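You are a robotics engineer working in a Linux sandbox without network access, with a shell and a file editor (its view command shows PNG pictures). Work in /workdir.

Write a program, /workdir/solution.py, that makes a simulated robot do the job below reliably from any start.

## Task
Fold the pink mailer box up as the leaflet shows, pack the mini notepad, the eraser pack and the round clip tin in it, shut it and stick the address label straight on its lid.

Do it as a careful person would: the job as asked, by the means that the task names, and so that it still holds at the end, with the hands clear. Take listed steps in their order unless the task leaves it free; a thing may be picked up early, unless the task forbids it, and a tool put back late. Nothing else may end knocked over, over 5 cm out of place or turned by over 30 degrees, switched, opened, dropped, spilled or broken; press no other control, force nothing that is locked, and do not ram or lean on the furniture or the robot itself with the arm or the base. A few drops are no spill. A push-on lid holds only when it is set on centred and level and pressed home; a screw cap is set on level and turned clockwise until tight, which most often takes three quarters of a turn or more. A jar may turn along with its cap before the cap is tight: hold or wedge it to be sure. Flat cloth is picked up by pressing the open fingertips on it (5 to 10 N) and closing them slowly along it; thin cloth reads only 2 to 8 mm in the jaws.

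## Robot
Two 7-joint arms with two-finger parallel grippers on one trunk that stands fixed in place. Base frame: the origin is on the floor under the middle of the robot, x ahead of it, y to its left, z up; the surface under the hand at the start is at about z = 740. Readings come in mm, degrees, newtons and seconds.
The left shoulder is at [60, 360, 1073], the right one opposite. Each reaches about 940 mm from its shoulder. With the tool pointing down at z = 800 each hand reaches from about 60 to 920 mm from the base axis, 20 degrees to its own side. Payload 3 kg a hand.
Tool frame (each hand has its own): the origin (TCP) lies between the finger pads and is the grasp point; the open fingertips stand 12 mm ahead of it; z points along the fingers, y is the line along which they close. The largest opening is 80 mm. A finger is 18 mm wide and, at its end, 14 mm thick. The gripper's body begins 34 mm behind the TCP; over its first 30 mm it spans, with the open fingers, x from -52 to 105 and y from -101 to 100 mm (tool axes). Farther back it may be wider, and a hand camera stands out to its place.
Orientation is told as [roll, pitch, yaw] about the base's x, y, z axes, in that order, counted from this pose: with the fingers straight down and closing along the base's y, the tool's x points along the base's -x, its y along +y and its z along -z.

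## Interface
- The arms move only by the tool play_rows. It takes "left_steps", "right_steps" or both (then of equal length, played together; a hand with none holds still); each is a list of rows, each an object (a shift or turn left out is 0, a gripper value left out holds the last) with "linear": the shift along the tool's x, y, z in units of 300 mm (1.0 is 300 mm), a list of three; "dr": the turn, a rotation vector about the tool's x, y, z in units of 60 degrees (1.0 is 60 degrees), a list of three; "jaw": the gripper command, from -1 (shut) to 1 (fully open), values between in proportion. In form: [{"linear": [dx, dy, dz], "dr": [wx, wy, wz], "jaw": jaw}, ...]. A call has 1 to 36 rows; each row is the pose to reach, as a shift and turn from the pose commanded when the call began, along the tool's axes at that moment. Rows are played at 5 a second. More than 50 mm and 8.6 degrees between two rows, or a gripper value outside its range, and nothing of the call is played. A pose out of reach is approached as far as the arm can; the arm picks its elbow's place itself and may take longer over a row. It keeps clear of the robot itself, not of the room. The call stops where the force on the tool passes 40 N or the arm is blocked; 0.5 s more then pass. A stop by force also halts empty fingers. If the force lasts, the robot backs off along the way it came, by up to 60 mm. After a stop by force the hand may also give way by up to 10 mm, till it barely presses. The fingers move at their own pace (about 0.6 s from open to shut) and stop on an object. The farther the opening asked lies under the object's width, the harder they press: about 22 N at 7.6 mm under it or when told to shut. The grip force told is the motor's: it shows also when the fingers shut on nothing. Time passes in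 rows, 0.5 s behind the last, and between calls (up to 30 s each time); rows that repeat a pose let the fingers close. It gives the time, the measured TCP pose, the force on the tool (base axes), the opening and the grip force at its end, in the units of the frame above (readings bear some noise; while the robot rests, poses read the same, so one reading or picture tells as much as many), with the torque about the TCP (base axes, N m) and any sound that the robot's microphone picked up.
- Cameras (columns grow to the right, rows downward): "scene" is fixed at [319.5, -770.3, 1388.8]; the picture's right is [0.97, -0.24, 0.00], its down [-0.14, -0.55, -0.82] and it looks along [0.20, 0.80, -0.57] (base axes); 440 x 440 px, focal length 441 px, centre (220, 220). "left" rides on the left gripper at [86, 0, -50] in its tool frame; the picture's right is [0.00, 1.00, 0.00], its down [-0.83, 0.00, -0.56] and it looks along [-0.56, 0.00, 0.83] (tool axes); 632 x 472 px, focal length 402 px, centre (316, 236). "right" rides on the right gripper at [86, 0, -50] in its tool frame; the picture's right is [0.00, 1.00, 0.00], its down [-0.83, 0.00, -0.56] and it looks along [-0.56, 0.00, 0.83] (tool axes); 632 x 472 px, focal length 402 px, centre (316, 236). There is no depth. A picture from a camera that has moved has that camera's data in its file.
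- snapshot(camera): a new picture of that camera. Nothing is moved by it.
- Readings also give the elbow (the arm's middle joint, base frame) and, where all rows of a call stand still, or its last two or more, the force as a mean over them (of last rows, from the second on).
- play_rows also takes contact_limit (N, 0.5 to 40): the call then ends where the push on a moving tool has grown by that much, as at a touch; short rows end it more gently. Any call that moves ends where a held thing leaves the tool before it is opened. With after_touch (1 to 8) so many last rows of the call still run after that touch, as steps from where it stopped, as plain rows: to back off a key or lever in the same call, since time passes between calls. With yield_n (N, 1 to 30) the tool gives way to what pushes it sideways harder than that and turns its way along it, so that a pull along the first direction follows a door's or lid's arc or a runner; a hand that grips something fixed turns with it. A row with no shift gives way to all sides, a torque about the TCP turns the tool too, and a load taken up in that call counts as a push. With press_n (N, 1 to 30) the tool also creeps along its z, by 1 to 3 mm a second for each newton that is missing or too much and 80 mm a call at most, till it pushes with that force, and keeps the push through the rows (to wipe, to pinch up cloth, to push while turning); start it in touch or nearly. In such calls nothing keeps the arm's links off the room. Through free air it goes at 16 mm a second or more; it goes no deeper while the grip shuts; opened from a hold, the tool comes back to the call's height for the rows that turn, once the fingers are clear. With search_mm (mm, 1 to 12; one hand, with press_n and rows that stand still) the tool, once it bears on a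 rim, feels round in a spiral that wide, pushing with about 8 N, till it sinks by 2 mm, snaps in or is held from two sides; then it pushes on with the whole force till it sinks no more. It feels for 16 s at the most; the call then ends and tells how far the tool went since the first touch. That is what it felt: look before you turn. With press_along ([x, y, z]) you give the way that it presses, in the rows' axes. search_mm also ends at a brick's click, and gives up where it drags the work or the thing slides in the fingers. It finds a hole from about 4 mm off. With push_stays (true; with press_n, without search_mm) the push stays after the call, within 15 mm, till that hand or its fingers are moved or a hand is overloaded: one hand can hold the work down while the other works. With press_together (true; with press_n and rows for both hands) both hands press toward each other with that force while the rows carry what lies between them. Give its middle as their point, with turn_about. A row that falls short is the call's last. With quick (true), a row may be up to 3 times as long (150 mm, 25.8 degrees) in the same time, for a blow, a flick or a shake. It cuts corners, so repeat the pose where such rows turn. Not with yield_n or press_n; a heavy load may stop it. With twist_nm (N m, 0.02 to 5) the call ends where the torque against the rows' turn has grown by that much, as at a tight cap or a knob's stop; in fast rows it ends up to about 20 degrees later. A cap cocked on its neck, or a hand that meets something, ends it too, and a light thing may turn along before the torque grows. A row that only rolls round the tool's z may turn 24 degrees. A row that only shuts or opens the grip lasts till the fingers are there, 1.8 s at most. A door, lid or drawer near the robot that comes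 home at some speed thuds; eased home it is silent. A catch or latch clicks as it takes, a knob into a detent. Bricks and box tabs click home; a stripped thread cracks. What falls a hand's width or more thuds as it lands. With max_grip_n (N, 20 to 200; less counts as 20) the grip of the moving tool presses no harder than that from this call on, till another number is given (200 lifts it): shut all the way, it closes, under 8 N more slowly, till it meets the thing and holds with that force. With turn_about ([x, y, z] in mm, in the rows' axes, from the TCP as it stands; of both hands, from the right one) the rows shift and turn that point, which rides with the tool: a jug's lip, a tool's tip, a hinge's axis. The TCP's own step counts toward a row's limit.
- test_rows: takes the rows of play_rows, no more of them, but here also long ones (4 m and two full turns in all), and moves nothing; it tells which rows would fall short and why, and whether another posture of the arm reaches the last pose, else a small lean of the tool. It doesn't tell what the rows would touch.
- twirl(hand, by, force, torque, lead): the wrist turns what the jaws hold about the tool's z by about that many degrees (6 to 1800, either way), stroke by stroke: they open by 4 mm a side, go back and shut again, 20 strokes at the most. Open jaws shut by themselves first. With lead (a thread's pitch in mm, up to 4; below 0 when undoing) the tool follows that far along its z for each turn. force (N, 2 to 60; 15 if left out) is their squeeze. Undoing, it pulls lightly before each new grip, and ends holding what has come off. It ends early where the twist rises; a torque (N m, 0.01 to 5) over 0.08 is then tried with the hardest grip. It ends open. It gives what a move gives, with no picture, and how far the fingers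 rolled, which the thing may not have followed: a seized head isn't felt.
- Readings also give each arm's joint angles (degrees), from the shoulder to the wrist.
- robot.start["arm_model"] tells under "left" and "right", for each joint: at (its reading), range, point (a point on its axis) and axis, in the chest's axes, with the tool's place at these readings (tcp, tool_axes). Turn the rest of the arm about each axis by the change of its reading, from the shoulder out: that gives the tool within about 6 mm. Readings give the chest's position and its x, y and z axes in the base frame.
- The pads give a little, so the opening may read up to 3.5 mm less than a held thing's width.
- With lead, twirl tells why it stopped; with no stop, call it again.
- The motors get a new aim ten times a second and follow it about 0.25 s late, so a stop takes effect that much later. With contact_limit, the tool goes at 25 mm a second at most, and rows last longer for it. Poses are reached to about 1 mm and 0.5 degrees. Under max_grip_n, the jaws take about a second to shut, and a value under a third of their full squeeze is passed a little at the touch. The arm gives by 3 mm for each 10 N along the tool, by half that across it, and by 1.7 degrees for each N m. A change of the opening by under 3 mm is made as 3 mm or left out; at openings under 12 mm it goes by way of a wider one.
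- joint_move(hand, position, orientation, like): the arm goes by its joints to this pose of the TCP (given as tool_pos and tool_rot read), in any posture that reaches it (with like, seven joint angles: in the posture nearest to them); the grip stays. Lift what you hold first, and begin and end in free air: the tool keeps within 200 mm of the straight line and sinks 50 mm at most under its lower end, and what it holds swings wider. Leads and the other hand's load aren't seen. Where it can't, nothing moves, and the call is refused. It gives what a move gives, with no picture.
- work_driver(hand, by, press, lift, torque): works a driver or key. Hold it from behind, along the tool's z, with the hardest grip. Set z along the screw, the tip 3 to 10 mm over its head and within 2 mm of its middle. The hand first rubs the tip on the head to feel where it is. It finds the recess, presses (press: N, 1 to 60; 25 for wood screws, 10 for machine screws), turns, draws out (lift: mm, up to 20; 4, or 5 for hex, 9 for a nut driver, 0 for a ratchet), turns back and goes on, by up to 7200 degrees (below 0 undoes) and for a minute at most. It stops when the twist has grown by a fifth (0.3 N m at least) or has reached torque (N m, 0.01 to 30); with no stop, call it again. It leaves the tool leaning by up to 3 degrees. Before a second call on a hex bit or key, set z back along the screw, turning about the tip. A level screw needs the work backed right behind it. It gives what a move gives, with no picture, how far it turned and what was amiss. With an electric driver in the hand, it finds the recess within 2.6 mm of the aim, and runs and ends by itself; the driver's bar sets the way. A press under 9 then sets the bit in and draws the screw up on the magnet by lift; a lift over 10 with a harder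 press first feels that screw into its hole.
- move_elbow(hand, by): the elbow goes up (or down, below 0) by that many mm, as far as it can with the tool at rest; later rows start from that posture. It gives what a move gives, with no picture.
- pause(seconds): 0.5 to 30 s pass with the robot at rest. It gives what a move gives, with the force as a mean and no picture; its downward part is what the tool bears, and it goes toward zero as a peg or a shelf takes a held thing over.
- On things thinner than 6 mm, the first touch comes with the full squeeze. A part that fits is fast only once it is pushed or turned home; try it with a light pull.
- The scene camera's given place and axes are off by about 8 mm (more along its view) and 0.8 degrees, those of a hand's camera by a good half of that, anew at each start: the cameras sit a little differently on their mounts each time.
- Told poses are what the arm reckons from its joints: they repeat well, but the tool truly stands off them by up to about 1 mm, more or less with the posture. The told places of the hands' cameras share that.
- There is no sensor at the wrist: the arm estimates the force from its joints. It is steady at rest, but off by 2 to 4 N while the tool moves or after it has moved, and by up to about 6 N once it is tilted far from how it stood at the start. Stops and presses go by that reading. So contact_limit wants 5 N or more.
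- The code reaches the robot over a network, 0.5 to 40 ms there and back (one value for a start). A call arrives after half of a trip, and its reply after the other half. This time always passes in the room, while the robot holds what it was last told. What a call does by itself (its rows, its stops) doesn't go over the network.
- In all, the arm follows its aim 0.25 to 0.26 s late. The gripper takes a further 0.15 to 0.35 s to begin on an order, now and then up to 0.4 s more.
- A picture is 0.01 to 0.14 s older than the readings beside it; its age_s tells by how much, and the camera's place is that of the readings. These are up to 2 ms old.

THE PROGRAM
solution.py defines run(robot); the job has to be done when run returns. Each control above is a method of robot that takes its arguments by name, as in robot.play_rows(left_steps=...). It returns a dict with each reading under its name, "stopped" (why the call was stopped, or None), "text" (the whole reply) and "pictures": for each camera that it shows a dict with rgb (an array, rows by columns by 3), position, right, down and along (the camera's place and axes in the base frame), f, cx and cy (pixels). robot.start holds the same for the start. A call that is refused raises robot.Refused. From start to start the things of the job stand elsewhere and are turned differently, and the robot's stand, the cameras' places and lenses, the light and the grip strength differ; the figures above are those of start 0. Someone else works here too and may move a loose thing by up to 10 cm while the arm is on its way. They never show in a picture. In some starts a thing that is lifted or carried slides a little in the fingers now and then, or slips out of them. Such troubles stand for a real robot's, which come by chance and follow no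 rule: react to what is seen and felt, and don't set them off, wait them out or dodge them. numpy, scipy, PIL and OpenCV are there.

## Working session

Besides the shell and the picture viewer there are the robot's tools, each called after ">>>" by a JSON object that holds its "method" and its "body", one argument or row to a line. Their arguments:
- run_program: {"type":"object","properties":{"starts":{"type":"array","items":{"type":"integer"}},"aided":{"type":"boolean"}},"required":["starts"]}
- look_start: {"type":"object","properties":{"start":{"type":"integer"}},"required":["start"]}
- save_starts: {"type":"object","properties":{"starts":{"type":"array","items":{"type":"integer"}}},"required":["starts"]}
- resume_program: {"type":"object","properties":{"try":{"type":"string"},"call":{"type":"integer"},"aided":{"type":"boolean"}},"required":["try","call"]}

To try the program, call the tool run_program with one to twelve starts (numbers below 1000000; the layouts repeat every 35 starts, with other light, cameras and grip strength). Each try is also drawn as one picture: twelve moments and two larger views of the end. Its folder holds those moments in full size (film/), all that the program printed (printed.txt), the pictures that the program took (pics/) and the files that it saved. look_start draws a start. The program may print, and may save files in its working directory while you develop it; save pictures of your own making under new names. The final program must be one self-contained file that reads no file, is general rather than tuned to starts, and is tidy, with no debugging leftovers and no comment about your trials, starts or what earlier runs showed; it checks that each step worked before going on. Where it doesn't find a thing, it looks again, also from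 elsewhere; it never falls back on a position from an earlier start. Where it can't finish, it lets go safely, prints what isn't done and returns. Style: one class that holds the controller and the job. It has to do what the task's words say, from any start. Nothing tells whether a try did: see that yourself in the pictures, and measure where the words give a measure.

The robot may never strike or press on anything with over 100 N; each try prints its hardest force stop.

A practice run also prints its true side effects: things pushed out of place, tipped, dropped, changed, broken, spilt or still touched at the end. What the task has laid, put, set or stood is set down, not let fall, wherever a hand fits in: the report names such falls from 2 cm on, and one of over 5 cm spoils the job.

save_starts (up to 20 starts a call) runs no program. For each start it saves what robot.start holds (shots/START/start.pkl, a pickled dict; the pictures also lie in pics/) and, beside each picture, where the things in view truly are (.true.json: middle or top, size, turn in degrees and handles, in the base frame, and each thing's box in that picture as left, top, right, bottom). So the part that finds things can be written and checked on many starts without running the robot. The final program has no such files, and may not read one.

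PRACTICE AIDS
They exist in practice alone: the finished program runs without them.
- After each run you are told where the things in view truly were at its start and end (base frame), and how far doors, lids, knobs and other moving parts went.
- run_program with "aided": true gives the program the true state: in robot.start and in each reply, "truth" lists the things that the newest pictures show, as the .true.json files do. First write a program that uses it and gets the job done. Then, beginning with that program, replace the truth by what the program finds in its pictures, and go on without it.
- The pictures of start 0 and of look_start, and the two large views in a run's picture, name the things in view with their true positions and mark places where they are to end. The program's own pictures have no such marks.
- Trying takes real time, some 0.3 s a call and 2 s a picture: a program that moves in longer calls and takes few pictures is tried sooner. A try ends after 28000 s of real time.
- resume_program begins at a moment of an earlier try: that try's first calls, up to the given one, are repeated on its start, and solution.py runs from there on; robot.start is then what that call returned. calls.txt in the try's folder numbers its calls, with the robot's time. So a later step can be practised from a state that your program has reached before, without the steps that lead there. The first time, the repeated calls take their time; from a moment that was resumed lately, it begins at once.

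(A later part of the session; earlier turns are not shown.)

>>> {"method": "run_program", "body": {
  "starts": [5,13,24,2,9],
  "aided": true
}}

```text
start 5: the program ran to its end; ended at 1870 s after 921 calls; force stops 4, the hardest at 49 N; side effects: none; picture: runs/081_start5/film.png
truly, at the start (base frame, mm): pink mailer box middle [676.0, -78.0, 741.0], turned 67.0 degrees; mini notepad middle [508.0, 203.0, 748.0], turned -170.0 degrees; pink mailer box inside top [672.0, -76.0, 743.0], turned 67.0 degrees; eraser pack middle [639.0, 189.0, 748.0], turned -141.0 degrees; round clip tin middle [583.0, 298.0, 748.0], turned 24.0 degrees; address label middle [580.0, -450.0, 815.0], turned -72.0 degrees; pink mailer box right lid wing middle [552.0, 92.0, 741.0], turned to 0.0 degrees (shut 90.0, open 0.0); pink mailer box right back ear middle [638.0, 63.0, 741.0], turned to 0.0 degrees (shut 90.0, open 0.0); pink mailer box left back ear middle [548.0, -149.0, 741.0], turned to 0.0 degrees (shut 90.0, open 0.0); pink mailer box left inner wall middle [596.0, -265.0, 741.0], turned to 0.0 degrees (shut 90.0, open 0.0); pink mailer box left wall top middle [611.0, -231.0, 741.0], turned to 0.0 degrees (shut 90.0, open 0.0); pink mailer box left lid wing middle [468.0, -106.0, 741.0], turned to 0.0 degrees (shut 90.0, open 0.0); pink mailer box right inner wall middle [755.0, 109.0, 741.0], turned to 0.0 degrees (shut 90.0, open 0.0); pink mailer box left outer wall middle [626.0, -196.0, 741.0], turned to -0.0 degrees (shut 90.0, open 0.0); pink mailer box right wall top middle [741.0, 75.0, 741.0], turned to 0.0 degrees (shut 90.0, open 0.0); pink mailer box right outer wall middle [726.0, 40.0, 741.0], turned to -0.0 degrees (shut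 90.0, open 0.0)
truly, at the end (base frame, mm): address label middle [549.0, -119.0, 810.0], turned -94.0 degrees; pink mailer box right wall top middle [538.0, -188.0, 811.0], turned to 88.2 degrees (shut 90.0, open 0.0); pink mailer box left wall top middle [551.0, -8.0, 811.0], turned to 77.0 degrees (shut 90.0, open 0.0); pink mailer box right lid wing middle [541.0, -174.0, 783.0], turned to 103.1 degrees (shut 90.0, open 0.0); pink mailer box right outer wall middle [538.0, -191.0, 776.0], turned to 89.6 degrees (shut 90.0, open 0.0); pink mailer box right inner wall middle [539.0, -184.0, 777.0], turned to 91.2 degrees (shut 90.0, open 0.0); pink mailer box lid middle [545.0, -98.0, 808.0], turned to 91.4 degrees (shut 90.0, open 0.0); pink mailer box left outer wall middle [551.0, -5.0, 776.0], turned to 89.7 degrees (shut 90.0, open 0.0); pink mailer box left lid wing middle [552.0, -20.0, 783.0], turned to 98.2 degrees (shut 90.0, open 0.0); pink mailer box left inner wall middle [551.0, -12.0, 778.0], turned to 102.2 degrees (shut 90.0, open 0.0); pink mailer box front wall middle [488.0, -94.0, 776.0], turned to 89.4 degrees (shut 90.0, open 0.0); pink mailer box tuck flap middle [491.0, -94.0, 775.0], turned to 88.2 degrees (shut 90.0, open 0.0); pink mailer box back wall middle [600.0, -102.0, 776.0], turned to 90.9 degrees (shut 90.0, open 0.0); label feeder middle [621.0, -437.0, 777.0], turned -72.0 degrees
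truly, parts that move: pink mailer box right lid wing turns from 90 (shut) to 0 (open) degrees: 0 at the start, 0 to 172 on the way, 103.1 at the end; pink mailer box right back ear turns from 90 (shut) to 0 (open) degrees: 0 at the start, -44 to 154 on the way, 89.5 at the end; pink mailer box left back ear turns from 90 (shut) to 0 (open) degrees: 0 at the start, -46.9 to 151.1 on the way, 89.5 at the end; pink mailer box left inner wall turns from 90 (shut) to 0 (open) degrees: 0 at the start, -0.4 to 140.6 on the way, 102.2 at the end; pink mailer box left wall top turns from 90 (shut) to 0 (open) degrees: 0 at the start, -0.6 to 79.9 on the way, 77 at the end; pink mailer box left lid wing turns from 90 (shut) to 0 (open) degrees: 0 at the start, -1 to 170.7 on the way, 98.2 at the end; pink mailer box right inner wall turns from 90 (shut) to 0 (open) degrees: 0 at the start, 0 to 139.9 on the way, 91.2 at the end; pink mailer box left outer wall turns from 90 (shut) to 0 (open) degrees: -0 at the start, -0.7 to 90.5 on the way, 89.7 at the end
40 survey [675 -77 157] [0 392 -90 -352] [580 -450 18.4]
raise the front wall: the box does not come to its place
  ! slide 816 row 8 (left hand): the force on the tool passed its limit at 49 N (the readings are from after the stop)
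raise the front wall: stopped in row 8 (left hand): the force on the tool passed its limit at 49 N (the readings are from after the stop); the commanded pose is now the measured one
  ! slide 816 row 7 (left hand): the force on the tool passed its limit at 47 N (the readings are from after the stop)
raise the front wall: stopped in row 7 (left hand): the force on the tool passed its limit at 47 N (the readings are from after the stop); the commanded pose is now the measured one
  step 6 fold the right front ear tries 2
  ! fold_lid_flaps 1297 row 8 (right hand): the held thing left the tool
  ! stick_label 1339 row 22 (right hand): the force on the tool passed its limit at 40 N (the readings are from after the stop)
stick the label on: stopped in row 22 (right hand): the force on the tool passed its limit at 40 N (the readings are from after the stop); the commanded pose is now the measured one
  ! pat_label 1364 row 7 (right hand): the force on the tool passed its limit at 40 N (the readings are from after the stop)
stick the label on: stopped in row 7 (right hand): the force on the tool passed its limit at 40 N (the readings are from after the stop); the commanded pose is now the measured one
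  step 18 stick the label on tries 2
end t=1868 step 18

start 13: the program ran to its end; ended at 632 s after 299 calls; force stops 3, the hardest at 46 N; side effects: none; picture: runs/081_start13/film.png
truly, at the start (base frame, mm): pink mailer box middle [487.0, -73.0, 741.0], turned -109.0 degrees; mini notepad middle [689.0, 95.0, 748.0], turned -141.0 degrees; pink mailer box inside top [491.0, -74.0, 743.0], turned -109.0 degrees; eraser pack middle [711.0, 227.0, 748.0], turned 167.0 degrees; round clip tin middle [424.0, 213.0, 748.0], turned -21.0 degrees; address label middle [444.0, -475.0, 815.0], turned -110.0 degrees; pink mailer box left inner wall middle [552.0, 120.0, 741.0], turned to 0.0 degrees (shut 90.0, open 0.0); pink mailer box left wall top middle [540.0, 84.0, 741.0], turned to 0.0 degrees (shut 90.0, open 0.0); pink mailer box right inner wall middle [421.0, -265.0, 741.0], turned to 0.0 degrees (shut 90.0, open 0.0); pink mailer box right back ear middle [535.0, -211.0, 741.0], turned to 0.0 degrees (shut 90.0, open 0.0); pink mailer box right wall top middle [433.0, -230.0, 741.0], turned to 0.0 degrees (shut 90.0, open 0.0); pink mailer box right outer wall middle [446.0, -194.0, 741.0], turned to -0.0 degrees (shut 90.0, open 0.0); pink mailer box left outer wall middle [528.0, 48.0, 741.0], turned to -0.0 degrees (shut 90.0, open 0.0); label feeder middle [485.0, -490.0, 777.0], turned -110.0 degrees; pink mailer box right lid wing middle [623.0, -233.0, 741.0], turned to 0.0 degrees (shut 90.0, open 0.0); pink mailer box left front ear middle [439.0, 65.0, 741.0], turned to -0.0 degrees (shut 90.0, open 0.0)
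truly, at the end (base frame, mm): pink mailer box middle [551.0, 73.0, 741.0], turned -87.0 degrees; mini notepad middle [809.0, 250.0, 748.0], turned -141.0 degrees; pink mailer box inside top [555.0, 73.0, 743.0], turned -87.0 degrees; eraser pack middle [711.0, 227.0, 748.0], turned 167.0 degrees; round clip tin middle [424.0, 213.0, 748.0], turned -21.0 degrees; address label middle [444.0, -475.0, 815.0], turned -110.0 degrees; pink mailer box left lid wing middle [604.0, 184.0, 865.0], turned to 0.1 degrees (shut 90.0, open 0.0); pink mailer box tuck flap middle [608.0, 77.0, 951.0], turned to 0.9 degrees (shut 90.0, open 0.0); pink mailer box right lid wing middle [617.0, -31.0, 865.0], turned to 0.2 degrees (shut 90.0, open 0.0); pink mailer box right inner wall middle [557.0, -30.0, 812.0], turned to 75.7 degrees (shut 90.0, open 0.0); pink mailer box right wall top middle [559.0, -63.0, 799.0], turned to 35.6 degrees (shut 90.0, open 0.0); pink mailer box lid middle [611.0, 77.0, 865.0], turned to 5.9 degrees (shut 90.0, open 0.0); pink mailer box left front ear middle [479.0, 183.0, 774.0], turned to -17.5 degrees (shut 90.0, open 0.0); pink mailer box left back ear middle [611.0, 191.0, 774.0], turned to -18.9 degrees (shut 90.0, open 0.0); pink mailer box right outer wall middle [557.0, -41.0, 769.0], turned to 51.8 degrees (shut 90.0, open 0.0); pink mailer box right front ear middle [523.0, -17.0, 775.0], turned to 93.7 degrees (shut 90.0, open 0.0)
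truly, parts that move: pink mailer box left inner wall turns from 90 (shut) to 0 (open) degrees: 0 at the start, -0.2 to 1 on the way, 0.7 at the end; pink mailer box left wall top turns from 90 (shut) to 0 (open) degrees: 0 at the start, -0.5 to 1 on the way, 0.6 at the end; pink mailer box right inner wall turns from 90 (shut) to 0 (open) degrees: 0 at the start, 0 to 140.3 on the way, 75.7 at the end; pink mailer box right back ear turns from 90 (shut) to 0 (open) degrees: 0 at the start, -43.5 to 152.3 on the way, 87.2 at the end; pink mailer box right wall top turns from 90 (shut) to 0 (open) degrees: 0 at the start, 0 to 72.4 on the way, 35.6 at the end; pink mailer box right outer wall turns from 90 (shut) to 0 (open) degrees: -0 at the start, -0 to 90.5 on the way, 51.8 at the end; pink mailer box left outer wall turns from 90 (shut) to 0 (open) degrees: -0 at the start, -0.1 to 0.6 on the way, -0 at the end; pink mailer box right lid wing turns from 90 (shut) to 0 (open) degrees: 0 at the start, 0 to 0.3 on the way, 0.2 at the end
18 survey [487 -72 -19.0] [0 344 -90 -301] [443 -475 -20]
  step 6 fold the right front ear tries 2
  ! fold_side_wall 1223 row 4 (right hand): the held thing left the tool
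  ! press_ridge_home 1243 row 4 (right hand): the held thing left the tool
  ! fold_side_wall 1221 row 11 (right hand): the force on the tool passed its limit at 42 N (the readings are from after the stop)
fold the right wall: stopped in row 11 (right hand): the force on the tool passed its limit at 42 N (the readings are from after the stop); the commanded pose is now the measured one
  ! fold_side_wall 1221 row 11 (right hand): the force on the tool passed its limit at 43 N (the readings are from after the stop)
fold the right wall: stopped in row 11 (right hand): the force on the tool passed its limit at 43 N (the readings are from after the stop); the commanded pose is now the measured one
  ! fold_side_wall 1221 row 10 (right hand): the force on the tool passed its limit at 46 N (the readings are from after the stop)
fold the right wall: stopped in row 10 (right hand): the force on the tool passed its limit at 46 N (the readings are from after the stop); the commanded pose is now the measured one
  step 8 fold the right wall tries 4
Not done: fold the right wall
end t=632 step 8

start 24: the program ran to its end; ended at 822 s after 411 calls; force stops 7, the hardest at 43 N; side effects: none; picture: runs/081_start24/film.png
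truly, at the start (base frame, mm): pink mailer box middle [543.0, -48.0, 741.0], turned 40.0 degrees; mini notepad middle [353.0, 287.0, 748.0], turned -81.0 degrees; pink mailer box inside top [540.0, -45.0, 743.0], turned 40.0 degrees; eraser pack middle [637.0, 267.0, 748.0], turned -80.0 degrees; round clip tin middle [475.0, 289.0, 748.0], turned -154.0 degrees; address label middle [389.0, -393.0, 815.0], turned -50.0 degrees; pink mailer box left front ear middle [513.0, -191.0, 741.0], turned to -0.0 degrees (shut 90.0, open 0.0); pink mailer box left outer wall middle [445.0, -131.0, 741.0], turned to -0.0 degrees (shut 90.0, open 0.0); pink mailer box left wall top middle [417.0, -156.0, 741.0], turned to 0.0 degrees (shut 90.0, open 0.0); pink mailer box front wall middle [602.0, -117.0, 741.0], turned to 0.0 degrees (shut 90.0, open 0.0); pink mailer box left inner wall middle [388.0, -180.0, 741.0], turned to 0.0 degrees (shut 90.0, open 0.0); pink mailer box left back ear middle [397.0, -55.0, 741.0], turned to 0.0 degrees (shut 90.0, open 0.0); label feeder middle [422.0, -365.0, 777.0], turned -50.0 degrees; pink mailer box back wall middle [484.0, 21.0, 741.0], turned to -0.0 degrees (shut 90.0, open 0.0); pink mailer box right lid wing middle [508.0, 159.0, 741.0], turned to 0.0 degrees (shut 90.0, open 0.0); pink mailer box tuck flap middle [371.0, 155.0, 741.0], turned to -0.0 degrees (shut 90.0, open 0.0)
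truly, at the end (base frame, mm): pink mailer box middle [555.0, 48.0, 742.0], turned -76.0 degrees; mini notepad middle [353.0, 287.0, 748.0], turned -81.0 degrees; pink mailer box inside top [559.0, 49.0, 743.0], turned -76.0 degrees; eraser pack middle [637.0, 267.0, 748.0], turned -80.0 degrees; round clip tin middle [474.0, 297.0, 748.0], turned -153.0 degrees; address label middle [389.0, -393.0, 815.0], turned -50.0 degrees; pink mailer box left lid wing middle [604.0, 171.0, 863.0], turned to 0.0 degrees (shut 90.0, open 0.0); pink mailer box tuck flap middle [625.0, 65.0, 945.0], turned to 36.5 degrees (shut 90.0, open 0.0); pink mailer box right lid wing middle [658.0, -37.0, 863.0], turned to 0.1 degrees (shut 90.0, open 0.0); pink mailer box right inner wall middle [582.0, -57.0, 819.0], turned to 70.6 degrees (shut 90.0, open 0.0); pink mailer box right wall top middle [589.0, -85.0, 799.0], turned to 28.7 degrees (shut 90.0, open 0.0); pink mailer box lid middle [631.0, 67.0, 863.0], turned to 3.2 degrees (shut 90.0, open 0.0); pink mailer box left front ear middle [463.0, 141.0, 774.0], turned to -19.7 degrees (shut 90.0, open 0.0); pink mailer box left back ear middle [594.0, 175.0, 773.0], turned to -15.5 degrees (shut 90.0, open 0.0); pink mailer box right outer wall middle [584.0, -64.0, 769.0], turned to 51.4 degrees (shut 90.0, open 0.0); pink mailer box right front ear middle [546.0, -48.0, 775.0], turned to 88.9 degrees (shut 90.0, open 0.0)
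truly, parts that move: pink mailer box left front ear turns from 90 (shut) to 0 (open) degrees: -0 at the start, -46.4 to -0 on the way, -19.7 at the end; pink mailer box left outer wall turns from 90 (shut) to 0 (open) degrees: -0 at the start, -0.1 to 0.3 on the way, -0 at the end; pink mailer box left wall top turns from 90 (shut) to 0 (open) degrees: 0 at the start, -0.6 to 1 on the way, 0.7 at the end; pink mailer box front wall turns from 90 (shut) to 0 (open) degrees: 0 at the start, 0 to 153.3 on the way, 88 at the end; pink mailer box left inner wall turns from 90 (shut) to 0 (open) degrees: 0 at the start, -0.2 to 1.1 on the way, 0.8 at the end; pink mailer box left back ear turns from 90 (shut) to 0 (open) degrees: 0 at the start, -48.2 to 0.4 on the way, -15.5 at the end; pink mailer box back wall turns from 90 (shut) to 0 (open) degrees: -0 at the start, -0 to 153.6 on the way, 78.3 at the end; pink mailer box right lid wing turns from 90 (shut) to 0 (open) degrees: 0 at the start, 0 to 0.1 on the way, 0.1 at the end
18 survey [542 -48 130] [0 293 -90 -403] [389 -392 40]
  ! touch_table 1027 row 9 (left hand): the force on the tool passed its limit at 40 N (the readings are from after the stop)
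raise the front wall: stopped in row 9 (left hand): the force on the tool passed its limit at 40 N (the readings are from after the stop); the commanded pose is now the measured one
  ! fold_ear 1158 row 7 (right hand): the force on the tool passed its limit at 40 N (the readings are from after the stop)
fold the right back ear: stopped in row 7 (right hand): the force on the tool passed its limit at 40 N (the readings are from after the stop); the commanded pose is now the measured one
  ! back_off 1454 right hand out of reach, approached as far as the arm can: row 4 (row 4: the arm is stretched; short by 13.0 mm and 0.0 degrees)
  ! fold_ear 1158 right hand out of reach, approached as far as the arm can: row 6 (row 6: the arm is stretched; short by 3.0 mm and 0.0 degrees)
  step 7 fold the right back ear tries 2
  ! fold_side_wall 1221 row 5 (right hand): the force on the tool passed its limit at 43 N (the readings are from after the stop)
fold the right wall: stopped in row 5 (right hand): the force on the tool passed its limit at 43 N (the readings are from after the stop); the commanded pose is now the measured one
  ! fold_side_wall 1216 row 10 (right hand): the force on the tool passed its limit at 40 N (the readings are from after the stop)
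fold the right wall: stopped in row 10 (right hand): the force on the tool passed its limit at 40 N (the readings are from after the stop); the commanded pose is now the measured one
  ! back_off 1454 row 3 (right hand): the force on the tool passed its limit at 40 N (the readings are from after the stop)
  ! fold_side_wall 1216 row 10 (right hand): the force on the tool passed its limit at 40 N (the readings are from after the stop) (hand on the other arm); the com
fold the right wall: stopped in row 10 (right hand): the force on the tool passed its limit at 40 N (the readings are from after the stop) (hand on the other arm); the commanded pose is now the measured one
  ! back_off 1454 row 2 (right hand): the force on the tool passed its limit at 40 N (the readings are from after the stop)
  step 8 fold the right wall tries 4
Not done: fold the right wall
end t=822 step 8

start 2: the program ran to its end; ended at 711 s after 360 calls; force stops 6, the hardest at 47 N; side effects: none; picture: runs/081_start2/film.png
truly, at the start (base frame, mm): pink mailer box middle [468.0, 29.0, 741.0], turned -83.0 degrees; mini notepad middle [643.0, 296.0, 748.0], turned -14.0 degrees; pink mailer box inside top [472.0, 29.0, 743.0], turned -83.0 degrees; eraser pack middle [541.0, 234.0, 748.0], turned -27.0 degrees; round clip tin middle [554.0, 346.0, 748.0], turned -68.0 degrees; address label middle [381.0, -371.0, 815.0], turned -106.0 degrees; pink mailer box right back ear middle [571.0, -75.0, 741.0], turned to 0.0 degrees (shut 90.0, open 0.0); pink mailer box right outer wall middle [483.0, -98.0, 741.0], turned to -0.0 degrees (shut 90.0, open 0.0); pink mailer box right wall top middle [488.0, -136.0, 741.0], turned to 0.0 degrees (shut 90.0, open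 0.0); pink mailer box right inner wall middle [492.0, -173.0, 741.0], turned to 0.0 degrees (shut 90.0, open 0.0); pink mailer box right lid wing middle [660.0, -56.0, 741.0], turned to 0.0 degrees (shut 90.0, open 0.0); pink mailer box back wall middle [558.0, 40.0, 741.0], turned to -0.0 degrees (shut 90.0, open 0.0); pink mailer box right front ear middle [393.0, -97.0, 741.0], turned to -0.0 degrees (shut 90.0, open 0.0); pink mailer box lid middle [647.0, 50.0, 741.0], turned to -0.0 degrees (shut 90.0, open 0.0); pink mailer box front wall middle [378.0, 18.0, 741.0], turned to 0.0 degrees (shut 90.0, open 0.0); pink mailer box tuck flap middle [732.0, 61.0, 741.0], turned to -0.0 degrees (shut 90.0, open 0.0)
truly, at the end (base frame, mm): pink mailer box middle [542.0, 44.0, 741.0], turned -76.0 degrees; mini notepad middle [643.0, 296.0, 748.0], turned -14.0 degrees; pink mailer box inside top [546.0, 45.0, 743.0], turned -76.0 degrees; eraser pack middle [440.0, 330.0, 748.0], turned -27.0 degrees; round clip tin middle [554.0, 346.0, 748.0], turned -68.0 degrees; address label middle [381.0, -371.0, 815.0], turned -106.0 degrees; pink mailer box left lid wing middle [572.0, 163.0, 865.0], turned to 0.1 degrees (shut 90.0, open 0.0); pink mailer box tuck flap middle [597.0, 58.0, 951.0], turned to 0.9 degrees (shut 90.0, open 0.0); pink mailer box right lid wing middle [626.0, -45.0, 865.0], turned to -1.1 degrees (shut 90.0, open 0.0); pink mailer box right inner wall middle [568.0, -57.0, 813.0], turned to 76.6 degrees (shut 90.0, open 0.0); pink mailer box right wall top middle [577.0, -88.0, 799.0], turned to 34.1 degrees (shut 90.0, open 0.0); pink mailer box lid middle [599.0, 59.0, 865.0], turned to 3.0 degrees (shut 90.0, open 0.0); pink mailer box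 left front ear middle [451.0, 138.0, 774.0], turned to -18.0 degrees (shut 90.0, open 0.0); pink mailer box right outer wall middle [571.0, -67.0, 769.0], turned to 51.8 degrees (shut 90.0, open 0.0); pink mailer box right front ear middle [534.0, -52.0, 776.0], turned to 88.7 degrees (shut 90.0, open 0.0); pink mailer box left back ear middle [578.0, 171.0, 774.0], turned to -19.5 degrees (shut 90.0, open 0.0)
truly, parts that move: pink mailer box right back ear turns from 90 (shut) to 0 (open) degrees: 0 at the start, -44.5 to 155.3 on the way, 89.1 at the end; pink mailer box right outer wall turns from 90 (shut) to 0 (open) degrees: -0 at the start, -0 to 90.5 on the way, 51.8 at the end; pink mailer box right wall top turns from 90 (shut) to 0 (open) degrees: 0 at the start, 0 to 72.8 on the way, 34.1 at the end; pink mailer box right inner wall turns from 90 (shut) to 0 (open) degrees: 0 at the start, 0 to 140 on the way, 76.6 at the end; pink mailer box right lid wing turns from 90 (shut) to 0 (open) degrees: 0 at the start, -1.1 to 0.1 on the way, -1.1 at the end; pink mailer box back wall turns from 90 (shut) to 0 (open) degrees: -0 at the start, -0 to 153.5 on the way, 89.6 at the end; pink mailer box right front ear turns from 90 (shut) to 0 (open) degrees: -0 at the start, -41.6 to 154.9 on the way, 88.7 at the end; pink mailer box lid turns from 90 (shut) to 0 (open) degrees: -0 at the start, -0 to 16 on the way, 3 at the end
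18 survey [468 29 7.0] [0 299 -90 -397] [381 -371 -16.2]
  ! touch_table 1027 row 10 (left hand): the force on the tool passed its limit at 40 N (the readings are from after the stop)
raise the front wall: stopped in row 10 (left hand): the force on the tool passed its limit at 40 N (the readings are from after the stop); the commanded pose is now the measured one
  ! touch_table 1027 row 10 (left hand): the force on the tool passed its limit at 40 N (the readings are from after the stop)
raise the front wall: stopped in row 10 (left hand): the force on the tool passed its limit at 40 N (the readings are from after the stop); the commanded pose is now the measured one
  ! touch_table 1027 row 9 (left hand): the force on the tool passed its limit at 40 N (the readings are from after the stop)
raise the front wall: stopped in row 9 (left hand): the force on the tool passed its limit at 40 N (the readings are from after the stop); the commanded pose is now the measured one
  ! fold_side_wall 1223 row 5 (right hand): the held thing left the tool
  ! press_ridge_home 1243 row 4 (right hand): the held thing left the tool
  ! fold_side_wall 1221 row 12 (right hand): the force on the tool passed its limit at 46 N (the readings are from after the stop)
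fold the right wall: stopped in row 12 (right hand): the force on the tool passed its limit at 46 N (the readings are from after the stop); the commanded pose is now the measured one
  ! fold_side_wall 1221 row 12 (right hand): the force on the tool passed its limit at 47 N (the readings are from after the stop)
fold the right wall: stopped in row 12 (right hand): the force on the tool passed its limit at 47 N (the readings are from after the stop); the commanded pose is now the measured one
  ! fold_side_wall 1221 row 12 (right hand): the force on the tool passed its limit at 45 N (the readings are from after the stop)
fold the right wall: stopped in row 12 (right hand): the force on the tool passed its limit at 45 N (the readings are from after the stop); the commanded pose is now the measured one
  step 8 fold the right wall tries 4
Not done: fold the right wall
end t=711 step 8

start 9: the program ran to its end; ended at 648 s after 320 calls; force stops 3, the hardest at 44 N; side effects: none; picture: runs/081_start9/film.png
truly, at the start (base frame, mm): pink mailer box middle [622.0, -51.0, 741.0], turned -27.0 degrees; mini notepad middle [458.0, 173.0, 748.0], turned 57.0 degrees; pink mailer box inside top [623.0, -47.0, 743.0], turned -27.0 degrees; eraser pack middle [820.0, 278.0, 748.0], turned 12.0 degrees; round clip tin middle [523.0, 284.0, 748.0], turned 108.0 degrees; address label middle [662.0, -371.0, 815.0], turned -127.0 degrees; pink mailer box left front ear middle [478.0, -79.0, 741.0], turned to -0.0 degrees (shut 90.0, open 0.0); pink mailer box front wall middle [581.0, -132.0, 741.0], turned to 0.0 degrees (shut 90.0, open 0.0); pink mailer box left outer wall middle [508.0, 7.0, 741.0], turned to -0.0 degrees (shut 90.0, open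 0.0); pink mailer box left lid wing middle [607.0, 159.0, 741.0], turned to 0.0 degrees (shut 90.0, open 0.0); pink mailer box left wall top middle [474.0, 24.0, 741.0], turned to 0.0 degrees (shut 90.0, open 0.0); pink mailer box left back ear middle [560.0, 81.0, 741.0], turned to 0.0 degrees (shut 90.0, open 0.0); pink mailer box left inner wall middle [441.0, 41.0, 741.0], turned to 0.0 degrees (shut 90.0, open 0.0); pink mailer box right front ear middle [684.0, -183.0, 741.0], turned to -0.0 degrees (shut 90.0, open 0.0); pink mailer box back wall middle [663.0, 30.0, 741.0], turned to -0.0 degrees (shut 90.0, open 0.0); pink mailer box right outer wall middle [736.0, -109.0, 741.0], turned to -0.0 degrees (shut 90.0, open 0.0)
truly, at the end (base frame, mm): pink mailer box middle [622.0, 103.0, 741.0], turned -97.0 degrees; mini notepad middle [458.0, 173.0, 748.0], turned 57.0 degrees; pink mailer box inside top [626.0, 102.0, 743.0], turned -97.0 degrees; eraser pack middle [820.0, 278.0, 748.0], turned 12.0 degrees; round clip tin middle [523.0, 284.0, 748.0], turned 108.0 degrees; address label middle [662.0, -371.0, 815.0], turned -127.0 degrees; pink mailer box tuck flap middle [687.0, 95.0, 951.0], turned to 0.9 degrees (shut 90.0, open 0.0); pink mailer box left lid wing middle [696.0, 202.0, 865.0], turned to 0.0 degrees (shut 90.0, open 0.0); pink mailer box right lid wing middle [672.0, -11.0, 865.0], turned to -1.3 degrees (shut 90.0, open 0.0); pink mailer box lid middle [684.0, 96.0, 865.0], turned to -0.2 degrees (shut 90.0, open 0.0); pink mailer box right wall top middle [607.0, -33.0, 799.0], turned to 32.1 degrees (shut 90.0, open 0.0); pink mailer box right inner wall middle [610.0, -1.0, 813.0], turned to 77.4 degrees (shut 90.0, open 0.0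); pink mailer box left front ear middle [570.0, 223.0, 774.0], turned to -17.5 degrees (shut 90.0, open 0.0); pink mailer box left back ear middle [701.0, 208.0, 774.0], turned to -20.3 degrees (shut 90.0, open 0.0); pink mailer box right outer wall middle [609.0, -11.0, 769.0], turned to 51.7 degrees (shut 90.0, open 0.0); pink mailer box right front ear middle [580.0, 17.0, 776.0], turned to 89.8 degrees (shut 90.0, open 0.0)
truly, parts that move: pink mailer box left front ear turns from 90 (shut) to 0 (open) degrees: -0 at the start, -42.7 to 0.1 on the way, -17.5 at the end; pink mailer box front wall turns from 90 (shut) to 0 (open) degrees: 0 at the start, 0 to 152.3 on the way, 87.8 at the end; pink mailer box left outer wall turns from 90 (shut) to 0 (open) degrees: -0 at the start, -0.5 to 0.6 on the way, 0.4 at the end; pink mailer box left lid wing turns from 90 (shut) to 0 (open) degrees: 0 at the start, 0 to 0 on the way, 0 at the end; pink mailer box left wall top turns from 90 (shut) to 0 (open) degrees: 0 at the start, -0.6 to 1 on the way, 0.7 at the end; pink mailer box left back ear turns from 90 (shut) to 0 (open) degrees: 0 at the start, -48.7 to 0.7 on the way, -20.3 at the end; pink mailer box left inner wall turns from 90 (shut) to 0 (open) degrees: 0 at the start, -0.2 to 1 on the way, 0.8 at the end; pink mailer box right front ear turns from 90 (shut) to 0 (open) degrees: -0 at the start, -39.9 to 157.4 on the way, 89.8 at the end
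18 survey [622 -50 63] [0.5 395 -90 -346] [665 -370 -37]
  ! raise_lid 1051 left hand out of reach, approached as far as the arm can: row 11 (row 11: the arm would meet the other arm; short by 8.0 mm and 2.0 degrees)
  ! fold_side_wall 1222 row 4 (right hand): the held thing left the tool
  ! fold_side_wall 1221 row 12 (right hand): the force on the tool passed its limit at 43 N (the readings are from after the stop)
fold the right wall: stopped in row 12 (right hand): the force on the tool passed its limit at 43 N (the readings are from after the stop); the commanded pose is now the measured one
  ! fold_side_wall 1221 row 11 (right hand): the force on the tool passed its limit at 44 N (the readings are from after the stop)
fold the right wall: stopped in row 11 (right hand): the force on the tool passed its limit at 44 N (the readings are from after the stop); the commanded pose is now the measured one
  ! fold_side_wall 1221 row 12 (right hand): the force on the tool passed its limit at 43 N (the readings are from after the stop)
fold the right wall: stopped in row 12 (right hand): the force on the tool passed its limit at 43 N (the readings are from after the stop); the commanded pose is now the measured one
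  step 8 fold the right wall tries 4
Not done: fold the right wall
end t=648 step 8
```

```bash
cd /workdir; ls; ls runs | tail -20; wc -l src/*; cat dev/f.sh
```

```text
__pycache__
dev
pics
runs
shots
solution.py
src
start0
view
075_start25
075_start32
076_start0
076_start24
076_start32
077_start24
078_start0
078_start24
078_start32
079_start0
079_start13
079_start24
079_start25
079_start5
080_start24
081_start13
081_start2
081_start24
081_start5
081_start9
  221 src/0head.py
  165 src/1motion.py
  285 src/2vision.py
  208 src/3plan.py
  486 src/4job.py
  141 src/5work.py
    4 src/9run.py
 1510 total
#!/bin/bash
# f.sh run step sedrange dropregex [width]
sed -n "/== step $2 /,/== end $2 /p" /workdir/runs/$1/log.txt | sed -E 's/ ('"$4"')=[-0-9]+//g; s/ s-?[0-9]+ j-?[0-9]+//g; s/-0\b([^.])/0\1/g; s/([0-9])\.0\b/\1/g; s/ 0 0 0\]/]/; s/ (not|era|tin)\[[^]]*\]//g; s/\((left|right) hand\): the//; s/force on the tool changed by as much as was asked/touch/' | cut -d' ' -f3- | sed -n "$3" | cut -c1-${5:-170}
```

```bash
cd /workdir; cat src/5work.py
```

```text
    # ------------------------------------------------------------------ looking and checking

    def survey(self):
        """Finds the blank, the three things, the label and the free part of the table."""
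        views = []
        for shift in (0, -90, 90):
            for pose in SURVEY:
                self.move({side: [np.add(pose, np.eye(len(pose))[1] * shift * side)] for side in HAND},
                          frame=BASE, step=45, swing=8, hold=1)
                views += [self.snap(side) for side in HAND]
            self.box = np.array([560.0, -30.0, 0.0])
            self.search_box(views, np.arange(-260, 261, 20), np.arange(0, 360, 10))
            self.search_box(views, np.arange(-18, 19, 6), np.arange(-9, 10, 3))
            found = self.fit_box(views, {}, calibrate=True) > 0.7
            self.things = {name: self.find_thing(name, views) for name in THINGS}
            self.label = self.find_label(views)
            if found and all(pose is not None for pose in [self.label, *self.things.values()]):
                self.map_table(views)
                return
        raise Unfinished("not everything for the job is to be seen")

    def fit(self, views, moved=None):
        """Brings the box's model up to date, and returns the share of its outline that the views bear out.

        moved: for creases that have been worked on, the most that they can be bent."""
        moved = moved or {}
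        loose = {name: 4 for name, angle in self.folds.items() if angle or self.folds.get(PANELS[name][0]) or name in moved}
        start, results = (self.box, dict(self.folds)), []
        for reach in (0, 40, 140):
            self.box = start[0]
            self.folds.update(start[1])
            if reach:
                self.search_box(views, np.linspace(-reach, reach, 15), np.linspace(-reach, reach, 15) * 0.35)
                self.search_box(views, np.arange(-12, 13, 4), np.arange(-6, 7, 2))
            for step in (6.0, 3.0):
                for name, most in moved.items():
                    angles = np.arange(most, -30 if "ear" in name else -6, -step)
                    self.scan_crease(views, name, angles[abs(angles - self.folds[name]) < (200 if step > 3 else 40)])
                share = self.fit_box(views, loose)
            results.append((share, self.box, dict(self.folds)))
            if share > (0.7 if reach else 0.85):
                break
        share, self.box, folds = max(results, key=lambda result: result[0])
        self.folds.update(folds)
        return share

    def measure(self, expected=None):
        """Looks at the box with the free hands, from other places too if need be.

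        expected: for creases that have been worked on, their likely and their largest angle."""
        expected = expected or {}
        self.folds.update({name: float(angle) for name, (angle, _) in expected.items()})
        start, self.views = (self.box, dict(self.folds)), []
        for shift in ((0, 0, 0), (30, 40, 70), (-70, 80, 70)):
            sides = [side for side in HAND if side != self.holder]
            self.move({side: [np.add(LOOK, (*shift, 0, 0, 0, 0))] for side in sides}, frame=self.outlook(), hold=1)
            self.views += [self.snap(side) for side in sides]
            if self.fit(self.views, {name: most for name, (_, most) in expected.items()}) > 0.5:
                return
            self.box = start[0]
            self.folds.update(start[1])
        raise Unfinished("the box is not to be seen in the shape that it should have")

    def track_things(self):
        """Notes where the latest pictures show the loose things, as someone may have moved them."""
        for name, pose in self.things.items():
            found = self.find_thing(name, self.views)
            if found is not None and 10 < np.linalg.norm((found - pose)[:2]) < 130:
                self.things[name] = found

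    def is_packed(self, name):
        floor = place(self.box, np.mgrid[-50:51:4, -82:83:4].reshape(2, -1).T)
        seen = self.votes(self.views, [name], np.insert(floor, 2, TABLE + 19, 1)) > 0.5
        return 16 * seen.sum() > 0.2 * np.prod(THINGS[name])

    def is_labelled(self):
        lid = place(self.box, np.mgrid[-54:55:2, -82:83:2].reshape(2, -1).T)
        paper = self.votes(self.views, ["grey"], np.insert(lid, 2, TABLE + 71, 1)) > 0.5
        return 4 * paper.sum() > 0.6 * 64 * 80

    def back_off(self):
        """Opens the fingers where they are and takes both hands up and away."""
        self.holder = None
        for side in HAND:
            try:
                self.aim[side] = self.measured(side, self.aim[side][3])
                self.go(side, self.here(side), jaw=min(self.sense(side, "width") + 20, 80), hold=3)
                self.rise(side, 275)
            except (Stuck, self.robot.Refused):
                pass

    def achieve(self, what, action, done, stage=None):
        """Does a step, and does it again while it has not worked."""
        for _ in range(4):
            try:
                if stage and stage != self.stage:
                    self.go_to_stage(stage)
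                    self.stage = stage
                action()
            except (Stuck, self.robot.Refused) as trouble:
                print(f"{what}: {trouble}")
                self.back_off()
                self.measure()
                if "reach" in str(trouble):
                    self.awkward.setdefault(stage, []).append(self.box)
                    self.stage = None
            if done():
                return
        raise Unfinished(what)

    def steps(self):
        """The job's steps in their order: what, how, the check, and the stage whose place the box must be at."""
        folds = self.folds
        yield "raise the front wall", self.fold_front_wall, lambda: folds["front"] > 12, "front wall"
        yield "fold the front wall", self.fold_front_wall, lambda: folds["front"] > 50, "front wall"
        yield "raise the lid", self.raise_lid, lambda: folds["back"] > 8, "back wall"
        yield "fold the back wall", self.fold_back_wall, lambda: folds["back"] > 78, "back wall"
        yield "crease the front wall", self.crease_front_wall, lambda: folds["front"] > 78, "front crease"
        for side in (RIGHT, LEFT):
            name = HAND[side]
            for end in EAR_PATHS:
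                yield (f"fold the {name} {end} ear", lambda: self.fold_ear(side, end),
                       lambda: folds[f"{name} {end} ear"] > 60, f"{name} side")
            self.clicks = 0
            yield f"fold the {name} wall", lambda: self.fold_side_wall(side), lambda: self.clicks, f"{name} side"
        yield "make room for packing", self.elbows_up, lambda: True, "closing"
        for name in PACKING:
            yield f"pack the {name}", lambda: self.pack(name), lambda: self.is_packed(name), None
        yield "fold the lid's flaps", self.fold_lid_flaps, lambda: min(folds["left wing"], folds["right wing"], folds["tuck"]) > 55, None
        yield "shut the lid", self.shut_lid, lambda: folds["lid"] > 80, None
        yield "stick the label on", self.stick_label, self.is_labelled, None

    def work(self):
        try:
            self.survey()
            for step in self.steps():
                self.achieve(*step)
        except (Unfinished, Stuck, self.robot.Refused) as trouble:
            self.back_off()
            print(f"Not done: {trouble}")
```

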